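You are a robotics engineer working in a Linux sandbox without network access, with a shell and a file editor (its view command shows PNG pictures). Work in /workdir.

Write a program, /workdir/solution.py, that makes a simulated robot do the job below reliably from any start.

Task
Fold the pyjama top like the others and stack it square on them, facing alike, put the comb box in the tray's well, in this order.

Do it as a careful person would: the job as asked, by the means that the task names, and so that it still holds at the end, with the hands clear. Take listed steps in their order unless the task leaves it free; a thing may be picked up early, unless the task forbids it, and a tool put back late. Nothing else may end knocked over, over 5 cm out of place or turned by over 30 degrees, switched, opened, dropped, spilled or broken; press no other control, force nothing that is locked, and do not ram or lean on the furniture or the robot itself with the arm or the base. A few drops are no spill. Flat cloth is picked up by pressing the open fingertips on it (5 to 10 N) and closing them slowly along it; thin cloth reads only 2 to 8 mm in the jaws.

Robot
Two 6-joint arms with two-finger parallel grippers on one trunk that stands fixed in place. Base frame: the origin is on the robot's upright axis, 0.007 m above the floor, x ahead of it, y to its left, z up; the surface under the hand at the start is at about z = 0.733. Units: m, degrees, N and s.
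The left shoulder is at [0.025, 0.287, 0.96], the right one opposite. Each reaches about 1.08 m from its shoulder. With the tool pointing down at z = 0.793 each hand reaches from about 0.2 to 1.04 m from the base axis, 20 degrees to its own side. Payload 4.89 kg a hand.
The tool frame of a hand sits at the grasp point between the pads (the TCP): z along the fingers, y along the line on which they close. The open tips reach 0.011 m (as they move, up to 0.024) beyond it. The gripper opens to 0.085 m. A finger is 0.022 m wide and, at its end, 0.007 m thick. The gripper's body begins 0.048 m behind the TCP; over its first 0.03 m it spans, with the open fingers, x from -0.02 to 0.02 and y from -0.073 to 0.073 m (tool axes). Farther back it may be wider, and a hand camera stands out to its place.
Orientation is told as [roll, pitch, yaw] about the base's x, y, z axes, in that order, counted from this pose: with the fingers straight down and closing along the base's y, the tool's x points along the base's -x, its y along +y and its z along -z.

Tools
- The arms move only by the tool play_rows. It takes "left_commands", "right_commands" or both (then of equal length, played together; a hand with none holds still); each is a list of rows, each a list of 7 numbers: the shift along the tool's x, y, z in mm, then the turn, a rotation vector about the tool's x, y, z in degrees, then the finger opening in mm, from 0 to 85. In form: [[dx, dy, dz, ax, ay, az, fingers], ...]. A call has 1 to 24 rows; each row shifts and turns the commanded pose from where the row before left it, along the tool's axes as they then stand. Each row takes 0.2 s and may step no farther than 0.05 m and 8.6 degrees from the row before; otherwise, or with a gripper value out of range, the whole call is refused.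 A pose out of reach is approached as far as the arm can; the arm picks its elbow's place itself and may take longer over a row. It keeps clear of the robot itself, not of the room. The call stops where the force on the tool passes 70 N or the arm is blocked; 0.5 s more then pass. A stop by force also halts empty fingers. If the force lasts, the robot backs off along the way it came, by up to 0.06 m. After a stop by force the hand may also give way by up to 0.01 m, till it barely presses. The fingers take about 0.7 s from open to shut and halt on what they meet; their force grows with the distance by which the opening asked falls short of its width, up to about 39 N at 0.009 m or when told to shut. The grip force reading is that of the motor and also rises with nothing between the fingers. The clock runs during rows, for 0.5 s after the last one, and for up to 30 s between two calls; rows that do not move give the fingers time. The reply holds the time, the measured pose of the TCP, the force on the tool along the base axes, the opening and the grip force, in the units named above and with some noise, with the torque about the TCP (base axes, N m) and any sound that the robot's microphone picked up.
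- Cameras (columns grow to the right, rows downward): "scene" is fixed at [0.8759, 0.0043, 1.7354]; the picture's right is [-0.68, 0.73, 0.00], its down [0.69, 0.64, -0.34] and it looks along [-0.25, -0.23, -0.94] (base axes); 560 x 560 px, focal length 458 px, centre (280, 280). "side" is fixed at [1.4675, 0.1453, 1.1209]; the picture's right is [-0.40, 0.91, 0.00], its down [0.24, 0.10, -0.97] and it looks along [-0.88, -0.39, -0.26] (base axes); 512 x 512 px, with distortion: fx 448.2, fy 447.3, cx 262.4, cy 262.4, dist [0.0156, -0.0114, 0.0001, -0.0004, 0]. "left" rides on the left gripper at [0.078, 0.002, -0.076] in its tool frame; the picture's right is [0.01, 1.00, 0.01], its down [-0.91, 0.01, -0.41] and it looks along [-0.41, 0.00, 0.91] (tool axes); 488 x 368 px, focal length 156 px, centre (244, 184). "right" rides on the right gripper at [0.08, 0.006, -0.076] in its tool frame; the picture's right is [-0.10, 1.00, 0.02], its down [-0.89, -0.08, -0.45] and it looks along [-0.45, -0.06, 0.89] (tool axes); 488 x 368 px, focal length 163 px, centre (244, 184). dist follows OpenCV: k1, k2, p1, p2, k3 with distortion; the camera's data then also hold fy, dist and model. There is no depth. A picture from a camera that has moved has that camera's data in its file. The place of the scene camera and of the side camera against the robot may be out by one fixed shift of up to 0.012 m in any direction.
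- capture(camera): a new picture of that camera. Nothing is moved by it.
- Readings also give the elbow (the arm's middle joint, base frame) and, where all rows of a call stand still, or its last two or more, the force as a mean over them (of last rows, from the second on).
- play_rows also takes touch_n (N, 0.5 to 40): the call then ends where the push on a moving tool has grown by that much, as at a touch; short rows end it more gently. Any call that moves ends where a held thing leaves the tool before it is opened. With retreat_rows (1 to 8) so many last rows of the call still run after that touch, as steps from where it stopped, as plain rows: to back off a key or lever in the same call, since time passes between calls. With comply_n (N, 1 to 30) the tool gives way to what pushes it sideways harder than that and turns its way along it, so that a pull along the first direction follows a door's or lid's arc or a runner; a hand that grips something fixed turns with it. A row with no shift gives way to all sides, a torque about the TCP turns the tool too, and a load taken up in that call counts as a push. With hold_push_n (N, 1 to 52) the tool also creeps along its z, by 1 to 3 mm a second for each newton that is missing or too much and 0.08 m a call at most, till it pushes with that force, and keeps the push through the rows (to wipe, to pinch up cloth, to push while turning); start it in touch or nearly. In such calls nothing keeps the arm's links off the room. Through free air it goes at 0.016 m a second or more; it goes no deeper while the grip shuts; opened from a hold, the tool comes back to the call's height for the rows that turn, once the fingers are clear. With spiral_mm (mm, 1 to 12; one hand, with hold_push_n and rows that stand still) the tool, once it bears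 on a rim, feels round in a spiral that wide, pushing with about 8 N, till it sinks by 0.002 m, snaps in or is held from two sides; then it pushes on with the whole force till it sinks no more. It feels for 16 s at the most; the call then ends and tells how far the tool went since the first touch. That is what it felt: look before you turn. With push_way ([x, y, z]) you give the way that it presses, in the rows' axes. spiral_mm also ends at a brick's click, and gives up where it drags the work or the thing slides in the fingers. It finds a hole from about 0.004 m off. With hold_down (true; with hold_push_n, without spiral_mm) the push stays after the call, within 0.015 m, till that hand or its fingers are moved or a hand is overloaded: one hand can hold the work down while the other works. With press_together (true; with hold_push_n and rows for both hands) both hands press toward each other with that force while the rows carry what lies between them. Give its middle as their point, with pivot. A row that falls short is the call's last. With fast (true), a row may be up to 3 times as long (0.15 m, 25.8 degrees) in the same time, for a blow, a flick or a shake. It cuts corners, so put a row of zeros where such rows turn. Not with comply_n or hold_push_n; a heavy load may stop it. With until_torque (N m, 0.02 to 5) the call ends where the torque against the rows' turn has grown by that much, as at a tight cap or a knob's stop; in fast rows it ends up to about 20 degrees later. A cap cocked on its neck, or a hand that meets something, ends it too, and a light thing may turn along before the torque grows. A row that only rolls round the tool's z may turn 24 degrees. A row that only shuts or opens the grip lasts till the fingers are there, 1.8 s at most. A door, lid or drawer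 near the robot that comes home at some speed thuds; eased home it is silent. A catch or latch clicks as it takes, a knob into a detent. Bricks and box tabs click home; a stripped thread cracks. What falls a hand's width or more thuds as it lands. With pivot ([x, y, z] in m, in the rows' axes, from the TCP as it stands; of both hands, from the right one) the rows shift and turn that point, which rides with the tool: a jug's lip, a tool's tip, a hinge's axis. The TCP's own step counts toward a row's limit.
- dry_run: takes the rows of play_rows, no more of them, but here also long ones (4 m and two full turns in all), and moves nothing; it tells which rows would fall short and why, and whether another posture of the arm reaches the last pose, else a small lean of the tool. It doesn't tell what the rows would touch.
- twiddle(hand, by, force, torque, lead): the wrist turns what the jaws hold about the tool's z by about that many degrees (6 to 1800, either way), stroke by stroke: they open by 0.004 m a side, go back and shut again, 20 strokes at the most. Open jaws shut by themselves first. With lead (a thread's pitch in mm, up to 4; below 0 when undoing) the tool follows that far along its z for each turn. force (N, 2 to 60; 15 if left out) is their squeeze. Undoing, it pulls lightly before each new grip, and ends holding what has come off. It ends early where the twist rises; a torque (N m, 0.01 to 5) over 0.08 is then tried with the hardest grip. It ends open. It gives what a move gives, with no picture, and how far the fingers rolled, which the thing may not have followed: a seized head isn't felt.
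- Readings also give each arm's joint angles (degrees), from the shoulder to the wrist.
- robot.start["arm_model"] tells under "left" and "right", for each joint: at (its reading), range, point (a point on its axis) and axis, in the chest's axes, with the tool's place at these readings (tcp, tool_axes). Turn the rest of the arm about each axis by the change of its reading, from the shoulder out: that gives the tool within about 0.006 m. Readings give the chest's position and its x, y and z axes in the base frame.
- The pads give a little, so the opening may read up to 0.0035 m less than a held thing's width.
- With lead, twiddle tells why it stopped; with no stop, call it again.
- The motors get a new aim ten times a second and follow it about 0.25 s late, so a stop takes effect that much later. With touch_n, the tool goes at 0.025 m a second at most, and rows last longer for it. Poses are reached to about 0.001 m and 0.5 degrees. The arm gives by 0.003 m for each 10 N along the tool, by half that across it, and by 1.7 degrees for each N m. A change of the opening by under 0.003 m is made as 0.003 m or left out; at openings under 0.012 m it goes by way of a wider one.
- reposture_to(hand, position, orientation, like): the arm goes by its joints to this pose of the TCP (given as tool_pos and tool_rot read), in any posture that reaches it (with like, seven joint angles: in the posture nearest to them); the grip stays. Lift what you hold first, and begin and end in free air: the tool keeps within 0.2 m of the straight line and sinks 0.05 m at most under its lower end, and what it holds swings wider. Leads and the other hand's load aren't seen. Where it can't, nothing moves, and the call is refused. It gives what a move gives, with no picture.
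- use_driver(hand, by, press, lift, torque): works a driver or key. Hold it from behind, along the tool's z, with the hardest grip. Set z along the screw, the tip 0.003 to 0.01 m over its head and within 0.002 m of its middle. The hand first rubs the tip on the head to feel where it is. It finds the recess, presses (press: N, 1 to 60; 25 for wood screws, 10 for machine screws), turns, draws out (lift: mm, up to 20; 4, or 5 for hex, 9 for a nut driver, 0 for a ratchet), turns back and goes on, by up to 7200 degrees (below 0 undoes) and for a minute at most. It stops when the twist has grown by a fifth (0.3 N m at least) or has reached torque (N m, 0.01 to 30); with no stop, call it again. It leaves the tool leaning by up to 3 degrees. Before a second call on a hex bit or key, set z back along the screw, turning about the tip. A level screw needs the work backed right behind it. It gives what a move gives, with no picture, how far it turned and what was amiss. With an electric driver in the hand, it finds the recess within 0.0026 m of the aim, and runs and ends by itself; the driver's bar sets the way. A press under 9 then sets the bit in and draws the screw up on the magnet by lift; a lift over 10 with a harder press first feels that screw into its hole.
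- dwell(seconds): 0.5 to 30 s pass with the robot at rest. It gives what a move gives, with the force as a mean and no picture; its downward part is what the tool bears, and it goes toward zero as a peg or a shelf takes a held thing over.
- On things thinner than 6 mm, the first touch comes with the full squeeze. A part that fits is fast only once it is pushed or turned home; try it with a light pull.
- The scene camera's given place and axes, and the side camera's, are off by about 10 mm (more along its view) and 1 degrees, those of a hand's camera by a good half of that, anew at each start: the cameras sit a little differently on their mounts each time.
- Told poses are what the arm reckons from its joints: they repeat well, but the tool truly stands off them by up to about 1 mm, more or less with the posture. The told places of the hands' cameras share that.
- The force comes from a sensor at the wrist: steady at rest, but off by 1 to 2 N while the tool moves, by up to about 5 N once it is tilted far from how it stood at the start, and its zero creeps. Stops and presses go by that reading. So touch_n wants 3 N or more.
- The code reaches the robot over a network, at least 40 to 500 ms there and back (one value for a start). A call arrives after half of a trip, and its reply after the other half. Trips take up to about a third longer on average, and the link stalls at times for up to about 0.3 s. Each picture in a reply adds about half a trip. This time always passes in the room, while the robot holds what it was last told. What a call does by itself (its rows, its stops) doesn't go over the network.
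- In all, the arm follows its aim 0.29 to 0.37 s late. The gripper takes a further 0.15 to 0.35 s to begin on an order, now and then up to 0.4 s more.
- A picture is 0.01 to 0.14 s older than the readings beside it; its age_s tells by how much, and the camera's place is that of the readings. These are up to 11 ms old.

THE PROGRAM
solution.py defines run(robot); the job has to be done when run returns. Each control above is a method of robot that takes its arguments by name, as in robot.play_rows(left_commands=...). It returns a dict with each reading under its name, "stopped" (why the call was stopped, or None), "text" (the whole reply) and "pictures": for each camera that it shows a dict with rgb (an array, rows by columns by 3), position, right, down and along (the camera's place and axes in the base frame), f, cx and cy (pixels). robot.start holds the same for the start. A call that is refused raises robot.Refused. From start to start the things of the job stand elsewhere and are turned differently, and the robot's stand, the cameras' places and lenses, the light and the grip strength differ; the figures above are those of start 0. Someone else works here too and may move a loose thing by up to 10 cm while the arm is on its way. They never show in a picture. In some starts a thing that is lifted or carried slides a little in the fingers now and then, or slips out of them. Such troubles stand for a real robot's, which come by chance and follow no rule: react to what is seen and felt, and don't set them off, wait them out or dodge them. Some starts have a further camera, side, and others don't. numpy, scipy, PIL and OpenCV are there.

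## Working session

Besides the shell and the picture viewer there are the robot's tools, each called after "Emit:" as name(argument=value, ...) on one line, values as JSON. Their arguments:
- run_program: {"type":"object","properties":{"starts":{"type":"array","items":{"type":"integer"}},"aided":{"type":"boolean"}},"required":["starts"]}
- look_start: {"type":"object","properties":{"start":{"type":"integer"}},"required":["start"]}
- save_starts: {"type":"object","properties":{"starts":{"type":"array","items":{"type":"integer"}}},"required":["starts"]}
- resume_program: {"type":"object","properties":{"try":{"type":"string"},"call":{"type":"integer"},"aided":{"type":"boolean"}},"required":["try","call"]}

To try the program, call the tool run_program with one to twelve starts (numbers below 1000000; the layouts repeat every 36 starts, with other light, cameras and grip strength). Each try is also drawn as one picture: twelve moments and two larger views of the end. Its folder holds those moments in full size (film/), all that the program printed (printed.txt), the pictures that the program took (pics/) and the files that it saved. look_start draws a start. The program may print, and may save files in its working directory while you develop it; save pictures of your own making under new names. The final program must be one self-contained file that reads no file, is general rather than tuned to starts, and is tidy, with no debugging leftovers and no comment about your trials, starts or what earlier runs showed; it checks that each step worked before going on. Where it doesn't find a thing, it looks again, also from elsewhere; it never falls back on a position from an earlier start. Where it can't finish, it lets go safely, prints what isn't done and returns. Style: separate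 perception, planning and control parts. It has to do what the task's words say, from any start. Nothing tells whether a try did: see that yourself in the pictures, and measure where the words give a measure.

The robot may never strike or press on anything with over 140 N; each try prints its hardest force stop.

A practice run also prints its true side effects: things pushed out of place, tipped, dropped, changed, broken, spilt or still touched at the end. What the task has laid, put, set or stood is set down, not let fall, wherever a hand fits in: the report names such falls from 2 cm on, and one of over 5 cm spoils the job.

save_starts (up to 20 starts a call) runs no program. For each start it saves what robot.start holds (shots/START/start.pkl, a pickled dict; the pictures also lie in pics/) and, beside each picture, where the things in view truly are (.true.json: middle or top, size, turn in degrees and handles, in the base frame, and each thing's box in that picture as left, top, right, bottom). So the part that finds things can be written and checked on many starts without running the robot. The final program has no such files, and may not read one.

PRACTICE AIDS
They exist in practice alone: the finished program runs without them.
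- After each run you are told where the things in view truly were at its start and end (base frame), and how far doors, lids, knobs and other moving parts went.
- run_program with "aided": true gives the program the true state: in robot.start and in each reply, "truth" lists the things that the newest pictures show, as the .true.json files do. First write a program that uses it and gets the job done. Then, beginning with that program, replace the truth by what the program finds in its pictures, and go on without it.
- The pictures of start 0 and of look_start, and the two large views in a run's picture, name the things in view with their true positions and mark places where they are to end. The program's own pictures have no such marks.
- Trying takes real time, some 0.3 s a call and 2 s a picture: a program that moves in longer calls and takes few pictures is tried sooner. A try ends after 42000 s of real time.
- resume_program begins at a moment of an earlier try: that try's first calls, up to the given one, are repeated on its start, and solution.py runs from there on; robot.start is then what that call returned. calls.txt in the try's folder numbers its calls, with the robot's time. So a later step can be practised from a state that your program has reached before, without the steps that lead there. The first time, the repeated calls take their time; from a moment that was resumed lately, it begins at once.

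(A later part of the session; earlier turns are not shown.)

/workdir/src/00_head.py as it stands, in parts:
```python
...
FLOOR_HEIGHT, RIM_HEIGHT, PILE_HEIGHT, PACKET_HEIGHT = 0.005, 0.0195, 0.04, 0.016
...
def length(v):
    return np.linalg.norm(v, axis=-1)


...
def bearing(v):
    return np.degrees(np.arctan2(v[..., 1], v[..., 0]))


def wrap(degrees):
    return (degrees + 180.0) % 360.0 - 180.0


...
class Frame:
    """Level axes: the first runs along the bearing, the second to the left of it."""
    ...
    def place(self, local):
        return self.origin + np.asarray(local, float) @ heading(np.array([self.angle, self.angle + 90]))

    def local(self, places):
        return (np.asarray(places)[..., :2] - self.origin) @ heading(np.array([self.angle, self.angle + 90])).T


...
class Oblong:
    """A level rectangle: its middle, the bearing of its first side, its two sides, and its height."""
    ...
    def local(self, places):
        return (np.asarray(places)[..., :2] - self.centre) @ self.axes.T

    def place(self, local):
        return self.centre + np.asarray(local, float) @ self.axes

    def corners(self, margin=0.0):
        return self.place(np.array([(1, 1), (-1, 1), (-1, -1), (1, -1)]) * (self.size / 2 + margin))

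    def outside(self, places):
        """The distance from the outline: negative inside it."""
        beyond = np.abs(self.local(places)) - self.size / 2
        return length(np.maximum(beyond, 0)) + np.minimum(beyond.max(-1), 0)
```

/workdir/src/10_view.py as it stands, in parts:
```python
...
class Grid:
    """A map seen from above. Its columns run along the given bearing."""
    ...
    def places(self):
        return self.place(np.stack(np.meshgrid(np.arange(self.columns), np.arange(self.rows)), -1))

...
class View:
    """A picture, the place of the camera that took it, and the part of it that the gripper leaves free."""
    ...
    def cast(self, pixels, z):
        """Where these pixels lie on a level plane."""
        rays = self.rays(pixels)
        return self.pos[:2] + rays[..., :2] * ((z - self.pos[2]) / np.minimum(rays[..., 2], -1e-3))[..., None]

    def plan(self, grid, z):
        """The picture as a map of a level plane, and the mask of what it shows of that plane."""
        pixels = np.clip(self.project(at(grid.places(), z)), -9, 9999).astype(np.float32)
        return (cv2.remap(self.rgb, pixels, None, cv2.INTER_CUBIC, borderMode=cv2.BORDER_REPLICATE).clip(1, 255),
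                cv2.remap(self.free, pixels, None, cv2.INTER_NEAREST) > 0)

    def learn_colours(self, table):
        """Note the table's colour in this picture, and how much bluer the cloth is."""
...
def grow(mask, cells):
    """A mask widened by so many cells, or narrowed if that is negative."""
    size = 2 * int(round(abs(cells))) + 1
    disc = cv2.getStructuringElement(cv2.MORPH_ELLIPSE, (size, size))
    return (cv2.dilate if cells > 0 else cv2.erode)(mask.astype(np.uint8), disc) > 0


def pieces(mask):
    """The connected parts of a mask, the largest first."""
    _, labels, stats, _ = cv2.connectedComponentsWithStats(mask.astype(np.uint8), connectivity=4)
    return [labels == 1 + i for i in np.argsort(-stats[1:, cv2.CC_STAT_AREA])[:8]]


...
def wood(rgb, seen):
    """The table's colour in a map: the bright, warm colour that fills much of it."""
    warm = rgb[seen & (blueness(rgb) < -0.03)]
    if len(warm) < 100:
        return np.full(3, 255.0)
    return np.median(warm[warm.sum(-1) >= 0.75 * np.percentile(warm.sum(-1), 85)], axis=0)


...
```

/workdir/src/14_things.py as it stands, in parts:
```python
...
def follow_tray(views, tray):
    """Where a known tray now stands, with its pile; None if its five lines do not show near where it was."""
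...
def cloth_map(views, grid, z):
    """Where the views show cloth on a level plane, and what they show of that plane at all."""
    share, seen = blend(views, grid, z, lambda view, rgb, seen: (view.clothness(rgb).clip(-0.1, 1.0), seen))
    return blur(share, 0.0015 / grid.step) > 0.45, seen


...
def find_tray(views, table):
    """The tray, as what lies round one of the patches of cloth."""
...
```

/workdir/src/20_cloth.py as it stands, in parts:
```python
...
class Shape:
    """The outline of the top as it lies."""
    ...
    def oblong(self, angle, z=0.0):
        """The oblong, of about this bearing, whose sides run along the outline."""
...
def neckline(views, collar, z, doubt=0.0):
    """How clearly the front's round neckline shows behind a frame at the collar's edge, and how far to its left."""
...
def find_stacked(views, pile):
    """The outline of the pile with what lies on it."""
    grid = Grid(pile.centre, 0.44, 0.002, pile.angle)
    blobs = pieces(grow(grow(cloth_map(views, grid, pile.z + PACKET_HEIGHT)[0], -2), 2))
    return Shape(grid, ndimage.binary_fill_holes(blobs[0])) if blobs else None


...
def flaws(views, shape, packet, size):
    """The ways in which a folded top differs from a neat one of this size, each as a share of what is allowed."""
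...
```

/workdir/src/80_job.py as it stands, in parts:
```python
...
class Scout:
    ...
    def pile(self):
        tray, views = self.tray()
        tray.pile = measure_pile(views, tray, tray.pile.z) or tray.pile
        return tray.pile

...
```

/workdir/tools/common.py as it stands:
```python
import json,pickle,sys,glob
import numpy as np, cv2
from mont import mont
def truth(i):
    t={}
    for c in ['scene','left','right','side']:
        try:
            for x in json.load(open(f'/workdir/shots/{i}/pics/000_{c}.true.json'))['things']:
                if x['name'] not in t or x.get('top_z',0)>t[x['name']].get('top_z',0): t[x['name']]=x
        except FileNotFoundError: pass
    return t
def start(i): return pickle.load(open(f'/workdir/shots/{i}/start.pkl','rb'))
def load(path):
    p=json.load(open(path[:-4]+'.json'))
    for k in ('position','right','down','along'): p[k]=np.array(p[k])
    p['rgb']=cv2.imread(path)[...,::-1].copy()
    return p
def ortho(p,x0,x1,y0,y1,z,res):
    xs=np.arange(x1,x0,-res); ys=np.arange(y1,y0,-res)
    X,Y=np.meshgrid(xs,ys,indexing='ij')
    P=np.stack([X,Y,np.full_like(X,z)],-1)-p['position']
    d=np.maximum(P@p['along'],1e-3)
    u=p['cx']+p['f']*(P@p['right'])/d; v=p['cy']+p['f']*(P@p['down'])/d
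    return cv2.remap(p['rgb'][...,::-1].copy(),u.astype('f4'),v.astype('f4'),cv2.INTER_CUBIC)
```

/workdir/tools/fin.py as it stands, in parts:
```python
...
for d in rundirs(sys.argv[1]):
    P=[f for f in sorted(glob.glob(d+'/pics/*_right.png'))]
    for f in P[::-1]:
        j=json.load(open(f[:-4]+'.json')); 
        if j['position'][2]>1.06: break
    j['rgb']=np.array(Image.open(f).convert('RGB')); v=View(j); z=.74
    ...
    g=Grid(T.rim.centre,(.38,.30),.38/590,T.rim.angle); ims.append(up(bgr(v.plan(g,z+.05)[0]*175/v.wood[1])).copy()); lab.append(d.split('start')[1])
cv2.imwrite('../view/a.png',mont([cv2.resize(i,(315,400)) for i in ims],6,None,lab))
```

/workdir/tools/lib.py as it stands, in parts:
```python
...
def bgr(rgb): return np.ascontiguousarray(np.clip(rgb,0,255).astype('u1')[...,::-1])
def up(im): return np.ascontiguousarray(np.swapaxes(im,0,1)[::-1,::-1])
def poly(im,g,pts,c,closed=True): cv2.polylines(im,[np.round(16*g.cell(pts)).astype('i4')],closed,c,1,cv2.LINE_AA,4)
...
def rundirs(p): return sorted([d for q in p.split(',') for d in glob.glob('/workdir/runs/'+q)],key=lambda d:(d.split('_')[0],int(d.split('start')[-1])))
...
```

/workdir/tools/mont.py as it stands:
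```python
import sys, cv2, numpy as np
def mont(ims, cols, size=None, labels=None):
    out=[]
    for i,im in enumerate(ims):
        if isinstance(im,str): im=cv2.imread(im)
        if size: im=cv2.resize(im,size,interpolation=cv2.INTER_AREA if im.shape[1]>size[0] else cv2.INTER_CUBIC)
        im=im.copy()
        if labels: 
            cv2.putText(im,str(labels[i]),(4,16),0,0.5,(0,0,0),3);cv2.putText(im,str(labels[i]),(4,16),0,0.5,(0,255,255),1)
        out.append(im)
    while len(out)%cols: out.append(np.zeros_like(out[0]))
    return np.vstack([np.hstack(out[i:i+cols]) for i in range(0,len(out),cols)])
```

View /workdir/runs/030_start204/film.png

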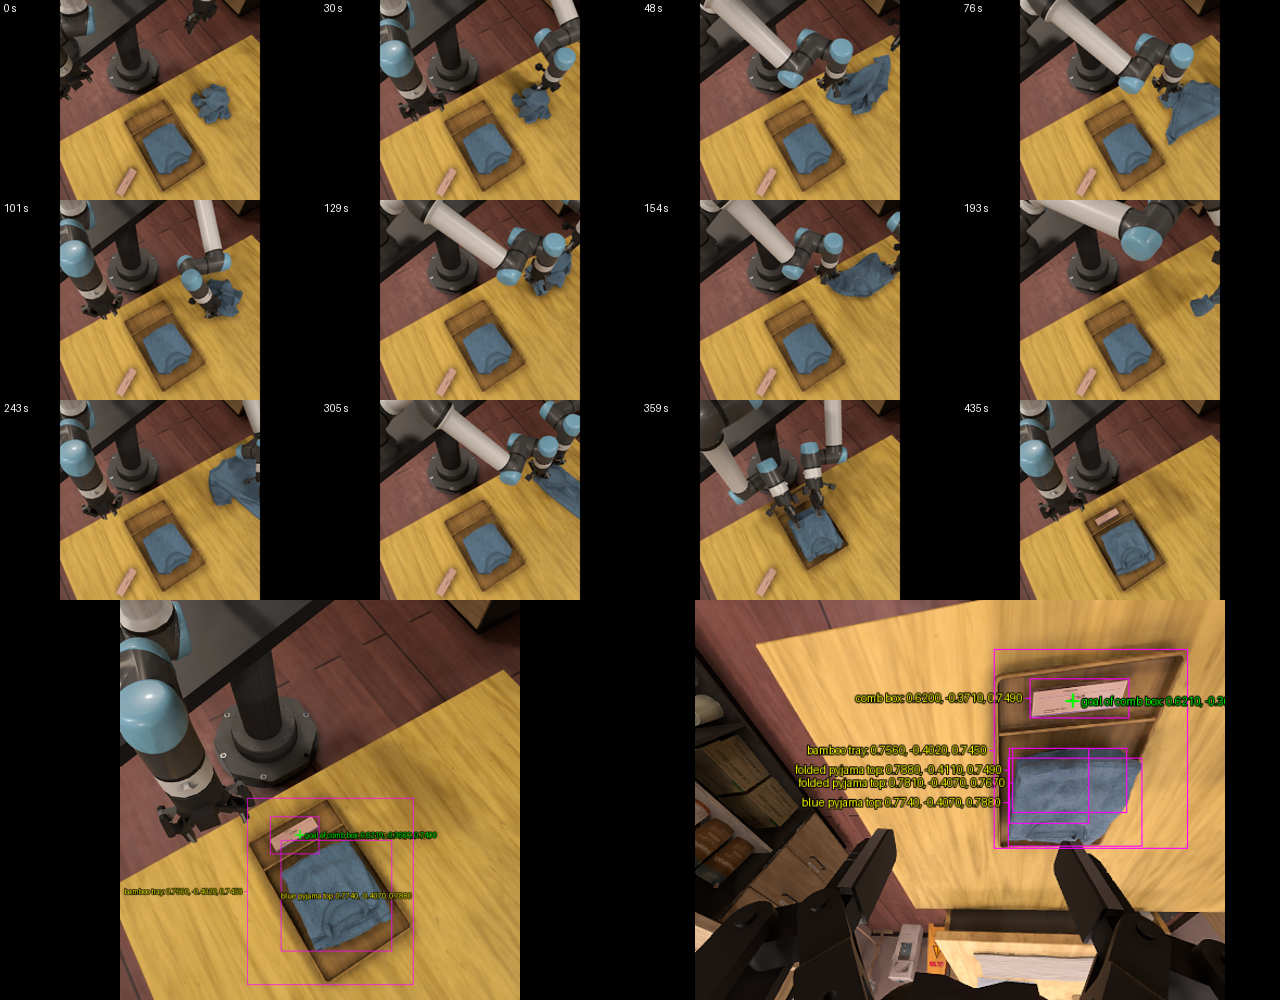

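```bash
cd /workdir/tools && cat > meas.py <<'EOF'
# final stacks of unaided tries, measured against the pile as it was before
from lib import *
import lib,json
from PIL import Image
lib.DBG=lambda *a,**k:None
def view(f):
    j=json.load(open(f[:-4]+'.json')); j['rgb']=np.array(Image.open(f).convert('RGB')); v=View(j)
    c=v.cast(np.array([244.,150.]),.74); tab=Oblong(c,0,np.array([.6,.8]),.74); v.learn_colours(tab); return v,tab
def best(v,tab,zs):
    return max(((t,zz) for zz in zs if (t:=find_tray([v],replace(tab,z=zz)))),key=lambda t:t[0].clarity,default=(None,0))
def one(d):
    P=sorted(glob.glob(d+'/pics/*_right.png'),key=lambda f:int(os.path.basename(f).split('_')[0]))
    J=[json.load(open(f[:-4]+'.json')) for f in P]
    last=next(i for i in range(len(P))[::-1] if J[i]['position'][2]>1.06)
    first=next(i for i in range(len(P)) if length(np.array(J[i]['position'])-J[last]['position'])<.05)
    v0,tab0=view(P[first]); v1,_=view(P[last])
    j=J[last]; z=(np.array(j['position'])+.38*np.array(j['along']))[2]
    z=float(sys.argv[2]) if len(sys.argv)>2 else z
    T,_=best(v0,tab0,[z])
    T1=follow_tray([v1],T); pile=T1.pile
    shape=find_stacked([v1],pile); pk=shape.oblong(pile.angle,pile.z+PACKET_HEIGHT)
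    collar=Frame(pk.place((pk.size[0]/2-.01,0.)),pk.angle); cl,aside=neckline([v1],collar,pk.z+.012,.027)
    loc=pile.local(shape.outline); ext=np.array([loc[:,0].max()-pile.size[0]/2,-loc[:,0].min()-pile.size[0]/2,loc[:,1].max()-pile.size[1]/2,-loc[:,1].min()-pile.size[1]/2])
    txt=f"{d.split('start')[1]:>4} z {z:.3f} pile {np.round(1000*pile.size)} dsize {np.round(1000*(pk.size-pile.size))} off {np.round(1000*pile.local(pk.centre))} turn {wrap(pk.angle-pile.angle):5.1f} past edges {np.round(1000*ext)} sticks {1000*pk.outside(shape.outline).max():.0f} collar {1000*aside:.0f} ({cl:.3f})"
    g=Grid(pile.centre,(.28,.25),.28/420,pile.angle)
    im=bgr(v1.plan(g,pk.z)[0]*200/v1.wood[1]); poly(im,g,pile.corners(),(0,255,0)); poly(im,g,pile.corners(.025),(0,0,255)); poly(im,g,pk.corners(),(255,255,0))
    return txt,up(im).copy(),d.split('start')[1]
from multiprocessing import Pool
with Pool(6) as p: R=p.map(one,rundirs(sys.argv[1]))
for r in R: print(r[0])
cv2.imwrite('../view/a.png',mont([r[1] for r in R],4,None,[r[2] for r in R]))
EOF
time python3 meas.py '030_*'; grep -n "def viewpoint" -A22 ../src/42_room.py
```

```text
 187 z 0.777 pile [160. 149.] dsize [ 9. -6.] off [23.  1.] turn   0.2 past edges [ 31. -17.   0.  -3.] sticks 4 collar 0 (0.038)
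 189 z 0.772 pile [165. 150.] dsize [ 4. -6.] off [-9.  3.] turn  -0.3 past edges [-2. 12.  2. -2.] sticks 5 collar 6 (0.051)
 195 z 0.754 pile [177. 161.] dsize [ 3. 20.] off [ 3. -3.] turn  -3.3 past edges [10. -1.  8. 20.] sticks 9 collar 0 (0.048)
 197 z 0.767 pile [160. 147.] dsize [ 8. 10.] off [-0. -3.] turn  -2.8 past edges [11.  7.  5. 13.] sticks 5 collar 6 (0.050)
 198 z 0.763 pile [164. 150.] dsize [7. 4.] off [3. 6.] turn  -0.8 past edges [19.  1. 10.  3.] sticks 11 collar -9 (0.028)
 199 z 0.757 pile [182. 167.] dsize [ 1. 15.] off [2. 5.] turn  -3.1 past edges [ 2.  0. 14. 11.] sticks 5 collar 9 (0.060)
 201 z 0.775 pile [169. 155.] dsize [10.  1.] off [-2.  3.] turn   3.4 past edges [12.  9.  7. -1.] sticks 11 collar 3 (0.029)
 204 z 0.756 pile [173. 156.] dsize [ 7. 12.] off [-1. -6.] turn  -3.5 past edges [12.  7.  1. 17.] sticks 6 collar -6 (0.045)
 205 z 0.780 pile [156. 142.] dsize [ 0. -6.] off [-2. -1.] turn   0.5 past edges [ 5.  3. -0. -2.] sticks 8 collar 12 (0.051)
 206 z 0.802 pile [131. 143.] dsize [-3.  5.] off [-3. -5.] turn   0.6 past edges [-4.  4.  3. 10.] sticks 5 collar -6 (0.015)
 210 z 0.795 pile [154. 142.] dsize [ 1. 13.] off [-3.  1.] turn   1.7 past edges [ 4.  6. 12.  6.] sticks 8 collar -3 (0.032)
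 212 z 0.813 pile [130. 142.] dsize [3. 2.] off [115.  -4.] turn   3.3 past edges [ 118. -110.    7.    8.] sticks 8 collar 0 (0.011)
272:    def viewpoint(self, hand, place, distance, roll=0.0):
273-        """The aim that has a hand's camera look down on a place from this far, as steeply as reach allows."""
274-        reach, target = self.reach[hand], at(place, self.table.z)
275-        for lean in range(-10, 60, 5):
276-            axes = reach.leaning(target, lean, roll)
277-            aim = Aim(target - axes @ (0.078 - 0.17 * distance, 0, distance - 0.076), axes, 85)
278-            if reach.slack(aim.pos, axes[:, 2]) > 0.02:
279-                break
280-        return aim
281-
282-    def rest(self, hand):
283-        """A pose out of the way, on the hand's own side."""
284-        reach = self.reach[hand]
285-        point = at(reach.base[:2] + (0.52, 0.08 * np.sign(reach.base[1])), self.table.z + 0.28)
286-        return Aim(point, reach.leaning(point, 10))
real	0m17.917s
user	0m32.687s
sys	0m1.266s
```

Emit:
save_starts(starts=[187,189,195,197,198,199,201,204,205,206,210,212])

```text
shots/187: start.pkl, pics/000_scene.true.json, pics/000_right.true.json, pics/000_left.true.json, pics/000_side.true.json
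shots/189: start.pkl, pics/000_scene.true.json, pics/000_right.true.json, pics/000_left.true.json, pics/000_side.true.json
shots/195: start.pkl, pics/000_scene.true.json, pics/000_right.true.json, pics/000_left.true.json, pics/000_side.true.json
shots/197: start.pkl, pics/000_scene.true.json, pics/000_right.true.json, pics/000_left.true.json, pics/000_side.true.json
shots/198: start.pkl, pics/000_scene.true.json, pics/000_right.true.json, pics/000_left.true.json, pics/000_side.true.json
shots/199: start.pkl, pics/000_scene.true.json, pics/000_right.true.json, pics/000_left.true.json, pics/000_side.true.json
shots/201: start.pkl, pics/000_scene.true.json, pics/000_right.true.json, pics/000_left.true.json, pics/000_side.true.json
shots/204: start.pkl, pics/000_scene.true.json, pics/000_right.true.json, pics/000_left.true.json, pics/000_side.true.json
shots/205: start.pkl, pics/000_scene.true.json, pics/000_right.true.json, pics/000_left.true.json, pics/000_side.true.json
shots/206: start.pkl, pics/000_scene.true.json, pics/000_right.true.json, pics/000_left.true.json, pics/000_side.true.json
shots/210: start.pkl, pics/000_scene.true.json, pics/000_right.true.json, pics/000_left.true.json, pics/000_side.true.json
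shots/212: start.pkl, pics/000_scene.true.json, pics/000_right.true.json, pics/000_left.true.json, pics/000_side.true.json
```

```bash
cd /workdir && ls shots/204 shots/204/pics; cat tools/common.py; python3 -c "
import json,glob
for f in glob.glob('shots/204/pics/*scene*.true.json'):
    j=json.load(open(f)); print(json.dumps(j)[:2500])"; sed -n 1,40p src/00_head.py
```

```text
shots/204:
pics
start.pkl

shots/204/pics:
000_left.json
000_left.png
000_left.true.json
000_right.json
000_right.png
000_right.true.json
000_scene.json
000_scene.png
000_scene.true.json
000_side.json
000_side.png
000_side.true.json
import json,pickle,sys,glob
import numpy as np, cv2
from mont import mont
def truth(i):
    t={}
    for c in ['scene','left','right','side']:
        try:
            for x in json.load(open(f'/workdir/shots/{i}/pics/000_{c}.true.json'))['things']:
                if x['name'] not in t or x.get('top_z',0)>t[x['name']].get('top_z',0): t[x['name']]=x
        except FileNotFoundError: pass
    return t
def start(i): return pickle.load(open(f'/workdir/shots/{i}/start.pkl','rb'))
def load(path):
    p=json.load(open(path[:-4]+'.json'))
    for k in ('position','right','down','along'): p[k]=np.array(p[k])
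    p['rgb']=cv2.imread(path)[...,::-1].copy()
    return p
def ortho(p,x0,x1,y0,y1,z,res):
    xs=np.arange(x1,x0,-res); ys=np.arange(y1,y0,-res)
    X,Y=np.meshgrid(xs,ys,indexing='ij')
    P=np.stack([X,Y,np.full_like(X,z)],-1)-p['position']
    d=np.maximum(P@p['along'],1e-3)
    u=p['cx']+p['f']*(P@p['right'])/d; v=p['cy']+p['f']*(P@p['down'])/d
    return cv2.remap(p['rgb'][...,::-1].copy(),u.astype('f4'),v.astype('f4'),cv2.INTER_CUBIC)
{"time_s": 0.0, "things": [{"name": "blue pyjama top", "centre": [0.802, -0.101, 0.769], "corners": [[0.796, 0.018, 0.743], [0.704, -0.141, 0.744], [0.842, -0.196, 0.749], [0.906, -0.08, 0.738]], "top_z": 0.851, "own_corners": [[0.701, -0.108, 0.738], [0.789, -0.134, 0.736], [0.851, -0.188, 0.739], [0.793, 0.0, 0.736]], "lies_open": 0.23, "neck": [0.904, -0.085, 0.745], "box": [368, 235, 480, 347]}, {"name": "comb box", "centre": [0.76, -0.633, 0.744], "size": [0.115, 0.034, 0.019], "yaw": -75.0, "tilt": 0, "foot_top_z": [0.735, 0.753], "box": [156, 469, 216, 551]}, {"name": "tray's well", "top": [0.622, -0.367, 0.74], "size": [0.213, 0.069], "yaw": -105.0}, {"name": "bamboo tray", "centre": [0.756, -0.403, 0.745], "size": [0.227, 0.361, 0.021], "yaw": -105.0, "tilt": 0, "foot_top_z": [0.735, 0.756], "box": [178, 278, 409, 539]}, {"name": "folded pyjama top", "centre": [0.79, -0.41, 0.769], "corners": [[0.882, -0.351, 0.776], [0.71, -0.323, 0.768], [0.678, -0.448, 0.765], [0.84, -0.512, 0.777]], "top_z": 0.779, "box": [231, 345, 369, 487]}]}
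"""Fold the pyjama top, stack it on the pile in the tray, and put the comb box in the tray's well."""
from dataclasses import dataclass, replace
from itertools import combinations, product

import cv2
import numpy as np
from scipy import ndimage, optimize
from scipy.spatial import cKDTree
from scipy.spatial.transform import Rotation

HANDS = ("left", "right")
UP = np.array([0.0, 0.0, 1.0])
FINGERTIP = 0.024  # how far the shut fingers reach beyond the TCP

# Rough sizes in metres. The table's height and all outlines are measured anew; the other heights add to the table's.
TABLE_SIZE, TABLE_HEIGHT = (0.8, 1.2), 0.74
FLOOR_HEIGHT, RIM_HEIGHT, PILE_HEIGHT, PACKET_HEIGHT = 0.005, 0.0195, 0.04, 0.016
BOX_SIZE, BOX_HEIGHT = (0.11, 0.033), 0.018


# =====================================================================================
# Geometry
# =====================================================================================

def unit(v):
    v = np.asarray(v, float)
    return v / np.maximum(np.linalg.norm(v, axis=-1, keepdims=True), 1e-12)


def length(v):
    return np.linalg.norm(v, axis=-1)


def across(v):
    """A flat vector turned a quarter turn to the left."""
    v = np.asarray(v, float)
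    return np.stack([-v[..., 1], v[..., 0]], -1)


def heading(degrees):
```

```bash
cd /workdir/tools && python3 - <<'EOF'
s=open('meas.py').read()
s=s.replace("""    j=J[last]; z=(np.array(j['position'])+.38*np.array(j['along']))[2]
    z=float(sys.argv[2]) if len(sys.argv)>2 else z
""","""    z=truth(int(d.split('start')[1]))['bamboo tray']['foot_top_z'][0]
""")
open('meas.py','w').write(s)
EOF
python3 meas.py '030_*'
```

```text
multiprocessing.pool.RemoteTraceback: 
"""
Traceback (most recent call last):
  File "/workdir/tools/meas.py", line 17, in one
    z=truth(int(d.split('start')[1]))['bamboo tray']['foot_top_z'][0]
      ~~~~~~~~~~~~~~~~~~~~~~~~~~~~~~~^^^^^^^^^^^^^^^
KeyError: 'bamboo tray'
"""

The above exception was the direct cause of the following exception:

Traceback (most recent call last):
  File "/workdir/tools/meas.py", line 28, in <module>
    with Pool(6) as p: R=p.map(one,rundirs(sys.argv[1]))
                         ~~~~~^^^^^^^^^^^^^^^^^^^^^^^^^^
KeyError: 'bamboo tray'
```

View /workdir/view/a.png

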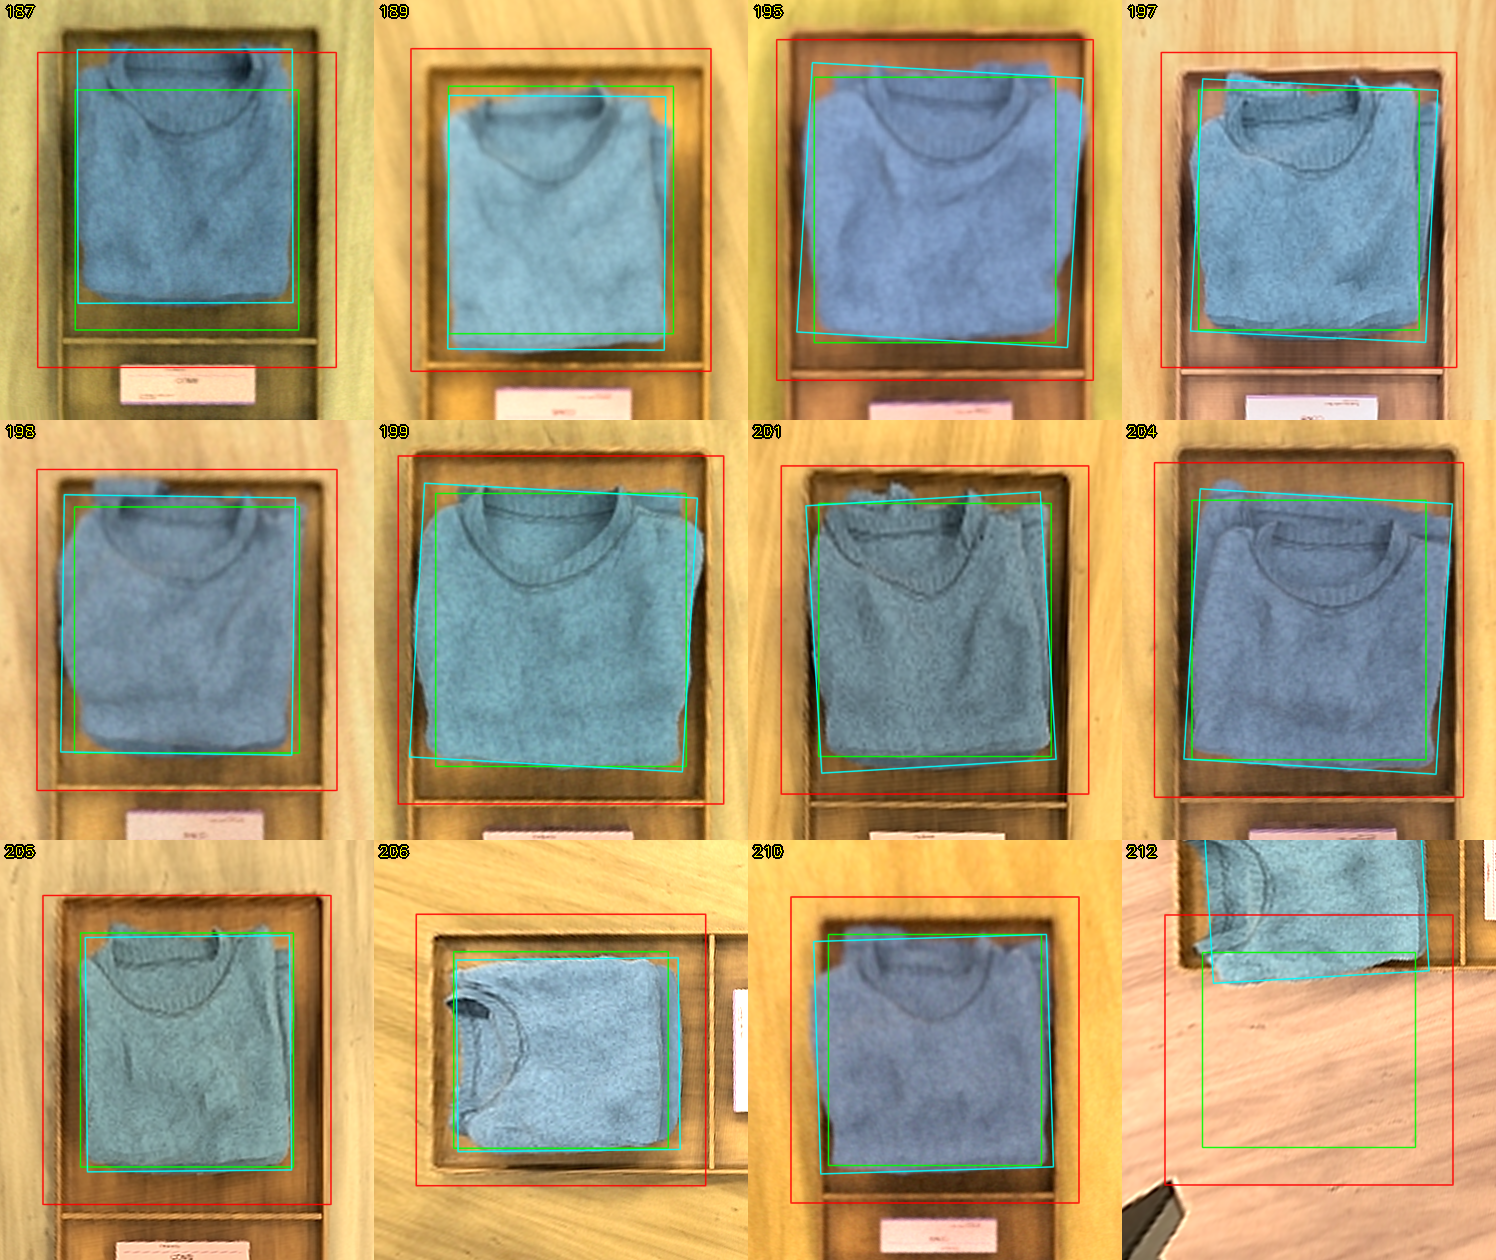

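```bash
cd /workdir/tools && python3 - <<'EOF'
s=open('meas.py').read()
s=s.replace("""    z=truth(int(d.split('start')[1]))['bamboo tray']['foot_top_z'][0]
""","""    t=truth(int(d.split('start')[1])); z=next(x['foot_top_z'][0] for n,x in t.items() if 'foot_top_z' in x and ('tray' in n or 'comb' in n))
""")
open('meas.py','w').write(s)
EOF
python3 meas.py '030_*'
```

```text
 187 z 0.730 pile [186. 172.] dsize [12. -4.] off [2. 3.] turn  -0.6 past edges [12.  6.  1. -3.] sticks 4 collar -3 (0.048)
 189 z 0.730 pile [187. 171.] dsize [ 9. -3.] off [-7.  3.] turn  -0.3 past edges [ 1. 14.  4. -2.] sticks 4 collar 9 (0.050)
 195 z 0.732 pile [188. 173.] dsize [ 5. 21.] off [ 3. -3.] turn  -3.4 past edges [11.  1.  9. 21.] sticks 9 collar 0 (0.053)
 197 z 0.730 pile [181. 166.] dsize [10. 14.] off [ 0. -4.] turn  -0.8 past edges [12.  7.  6. 16.] sticks 6 collar 3 (0.056)
 198 z 0.735 pile [180. 164.] dsize [9. 6.] off [5. 6.] turn  -0.2 past edges [21.  1. 11.  3.] sticks 12 collar -9 (0.030)
 199 z 0.744 pile [189. 173.] dsize [ 0. 16.] off [1. 4.] turn  -3.1 past edges [ 3.  1. 14. 12.] sticks 6 collar 12 (0.062)
 201 z 0.743 pile [187. 172.] dsize [14.  3.] off [-1.  3.] turn   3.2 past edges [15. 10.  7. -1.] sticks 11 collar 3 (0.045)
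 204 z 0.735 pile [184. 167.] dsize [ 9. 13.] off [-2. -7.] turn  -3.6 past edges [13.  9.  1. 17.] sticks 7 collar -3 (0.047)
 205 z 0.732 pile [180. 165.] dsize [ 4. -5.] off [-2.  1.] turn   1.1 past edges [ 7.  5.  2. -2.] sticks 8 collar 12 (0.060)
 206 z 0.735 pile [181. 165.] dsize [ 9. -1.] off [-5.  3.] turn   2.2 past edges [ 6. 11.  4. -2.] sticks 9 collar -12 (0.054)
 210 z 0.737 pile [187. 171.] dsize [ 3. 20.] off [-4.  0.] turn   3.2 past edges [ 8.  8. 14. 11.] sticks 13 collar -6 (0.043)
 212 z 0.742 pile [183. 168.] dsize [7. 7.] off [-2.  6.] turn   3.0 past edges [15.  8. 13. -1.] sticks 12 collar -3 (0.073)
```

View /workdir/view/a.png

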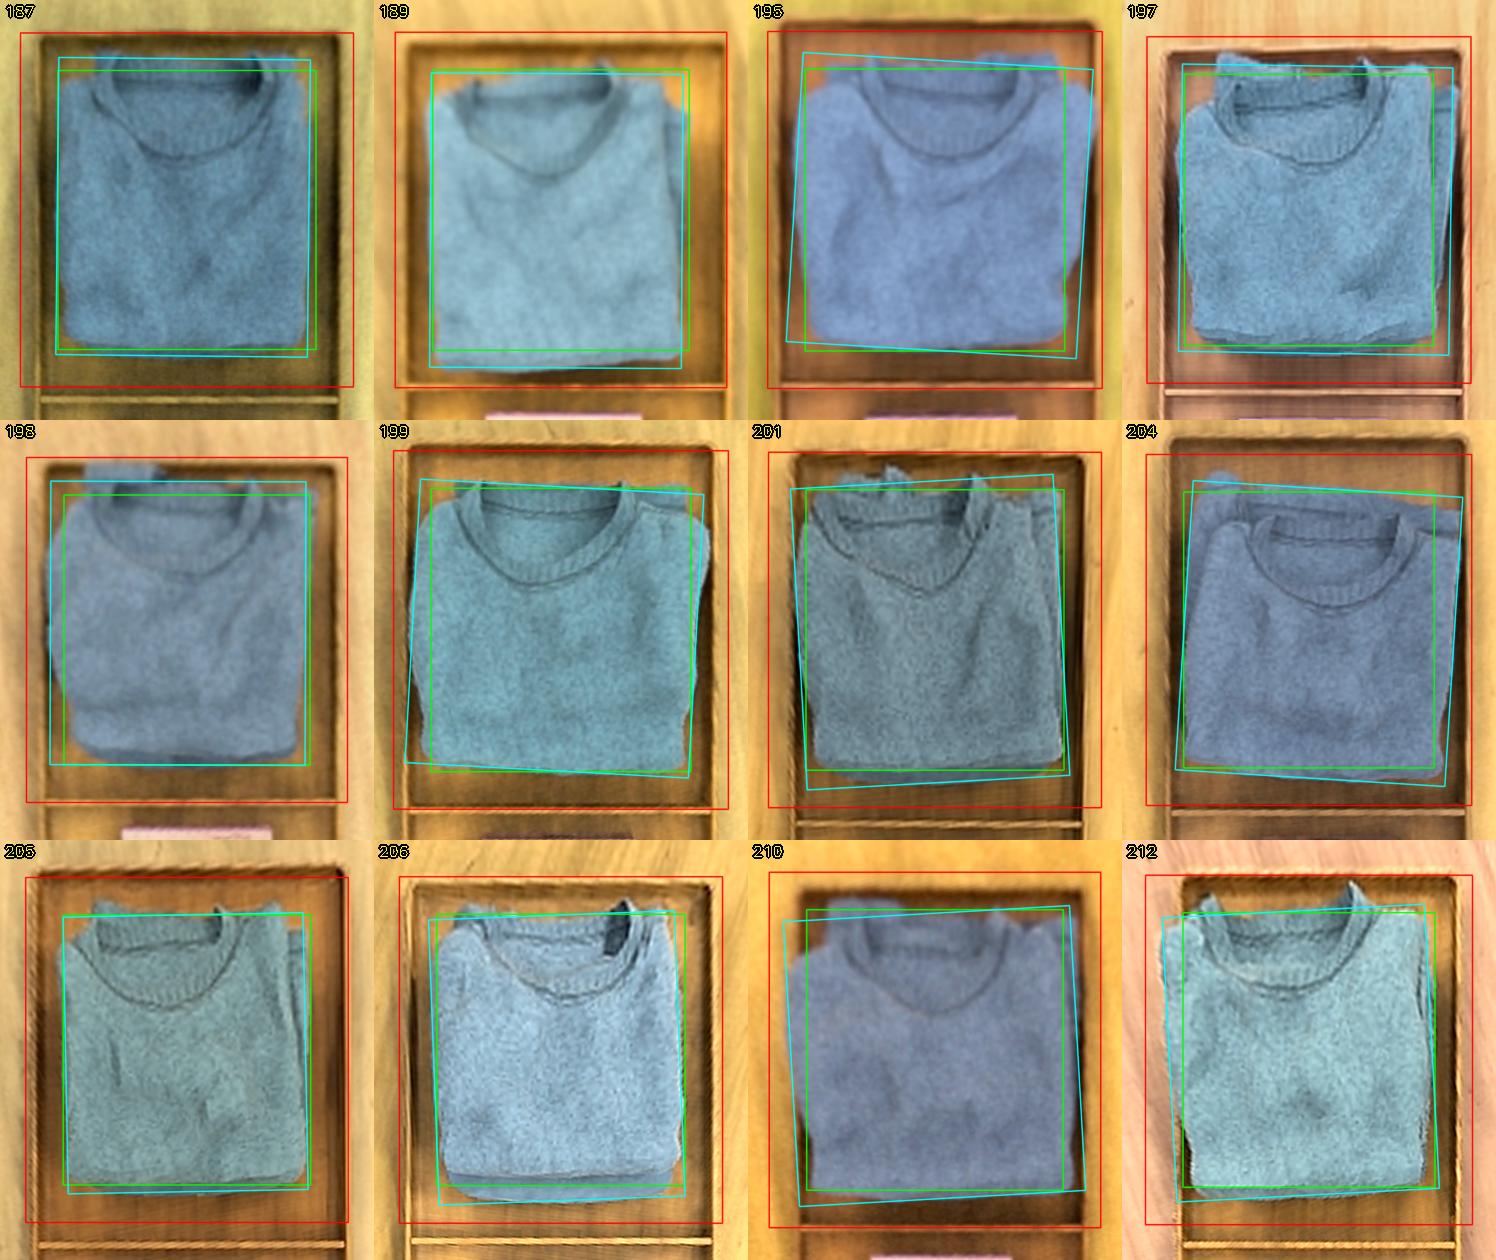

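```bash
cd /workdir/tools && cat > pk.py <<'EOF'
# the folded top on the table just before it is stacked (unaided tries)
from lib import *
import lib,json
from PIL import Image
lib.DBG=lambda *a,**k:None
def view(f,z):
    j=json.load(open(f[:-4]+'.json')); j['rgb']=np.array(Image.open(f).convert('RGB')); v=View(j)
    c=v.cast(np.array([244.,150.]),z); tab=Oblong(c,0,np.array([.5,.6]),z); v.learn_colours(tab); return v,tab
def one(d):
    P=sorted(glob.glob(d+'/pics/*_left.png'),key=lambda f:int(os.path.basename(f).split('_')[0]))
    t=truth(int(d.split('start')[1])); z=next(x['foot_top_z'][0] for n,x in t.items() if 'foot_top_z' in x and ('tray' in n or 'comb' in n))
    v,tab=view(P[-1],z)
    g=Grid(tab.centre,.4,.002); m=cloth_map([v],g,z+PACKET_HEIGHT)[0]
    b=min(pieces(grow(grow(m,-2),2))[:2],key=lambda b:length(g.places()[b].mean(0)-tab.centre))
    shape=Shape(g,ndimage.binary_fill_holes(b))
    r=cv2.minAreaRect(shape.outline.astype('f4')); out=bearing(shape.centre-(0,.0))
    a=min((r[2]+90*k for k in range(-4,4)),key=lambda a:abs(a-out))
    pk=shape.oblong(a,z+PACKET_HEIGHT)
    fl=flaws([v],shape,pk,np.array([.179,.163]))
    g=Grid(pk.centre,(.28,.25),.28/420,pk.angle)
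    im=bgr(v.plan(g,pk.z)[0]*200/v.wood[1]); poly(im,g,pk.corners(),(255,255,0)); poly(im,g,pk.place([(.13,0),(.09,0)]),(0,0,255))
    return f"{d.split('start')[1]} {np.round(1000*pk.size)} {np.round(list(fl.values()),2)}",up(im).copy(),d.split('start')[1]
from multiprocessing import Pool
with Pool(6) as p: R=p.map(one,rundirs(sys.argv[1]))
for r in R: print(r[0])
cv2.imwrite('../view/b.png',mont([r[1] for r in R],4,None,[r[2] for r in R]))
EOF
python3 pk.py '030_*'; cat ../runs/030_*/printed.txt
```

```text
187 [174. 157.] [0.3  0.42 0.31 0.3  0.12]
189 [197. 157.] [0.7  0.32 0.88 0.45 0.19]
195 [169. 171.] [0.73 0.69 0.52 0.3  0.1 ]
197 [175. 166.] [0.31 0.52 0.22 0.   0.64]
198 [187. 168.] [0.55 0.61 0.41 0.6  0.33]
199 [188. 172.] [0.41 0.59 0.47 0.   0.16]
201 [174. 162.] [0.76 0.55 0.24 1.49 0.24]
204 [174. 168.] [0.42 0.71 0.24 0.3  0.42]
205 [180. 148.] [0.62 0.58 0.74 0.15 0.37]
206 [171. 159.] [0.43 0.37 0.39 0.3  0.16]
210 [191. 185.] [0.54 0.88 1.08 0.15 0.18]
212 [186. 167.] [0.24 0.71 0.33 0.   0.3 ]
Trying again: the fingers missed the comb box.
Trying again: the top is badly folded: its size is wrong.
Trying again: the top lies badly on the pile: it is not square.
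Trying again: the top is badly folded: a part sticks out.
Trying again: a pose was out of reach.
Trying again: the top is badly folded: its collar is off the middle.
Trying again: stopped in row 4 (left hand): the held thing left the tool; the commanded pose is now the measured one.
Trying again: the cloth slipped out.
Trying again: the cloth slipped out.
Trying again: stopped in row 2 (right hand): the held thing left the tool; the commanded pose is now the measured one.
Trying again: the top is badly folded: a part sticks out.
```

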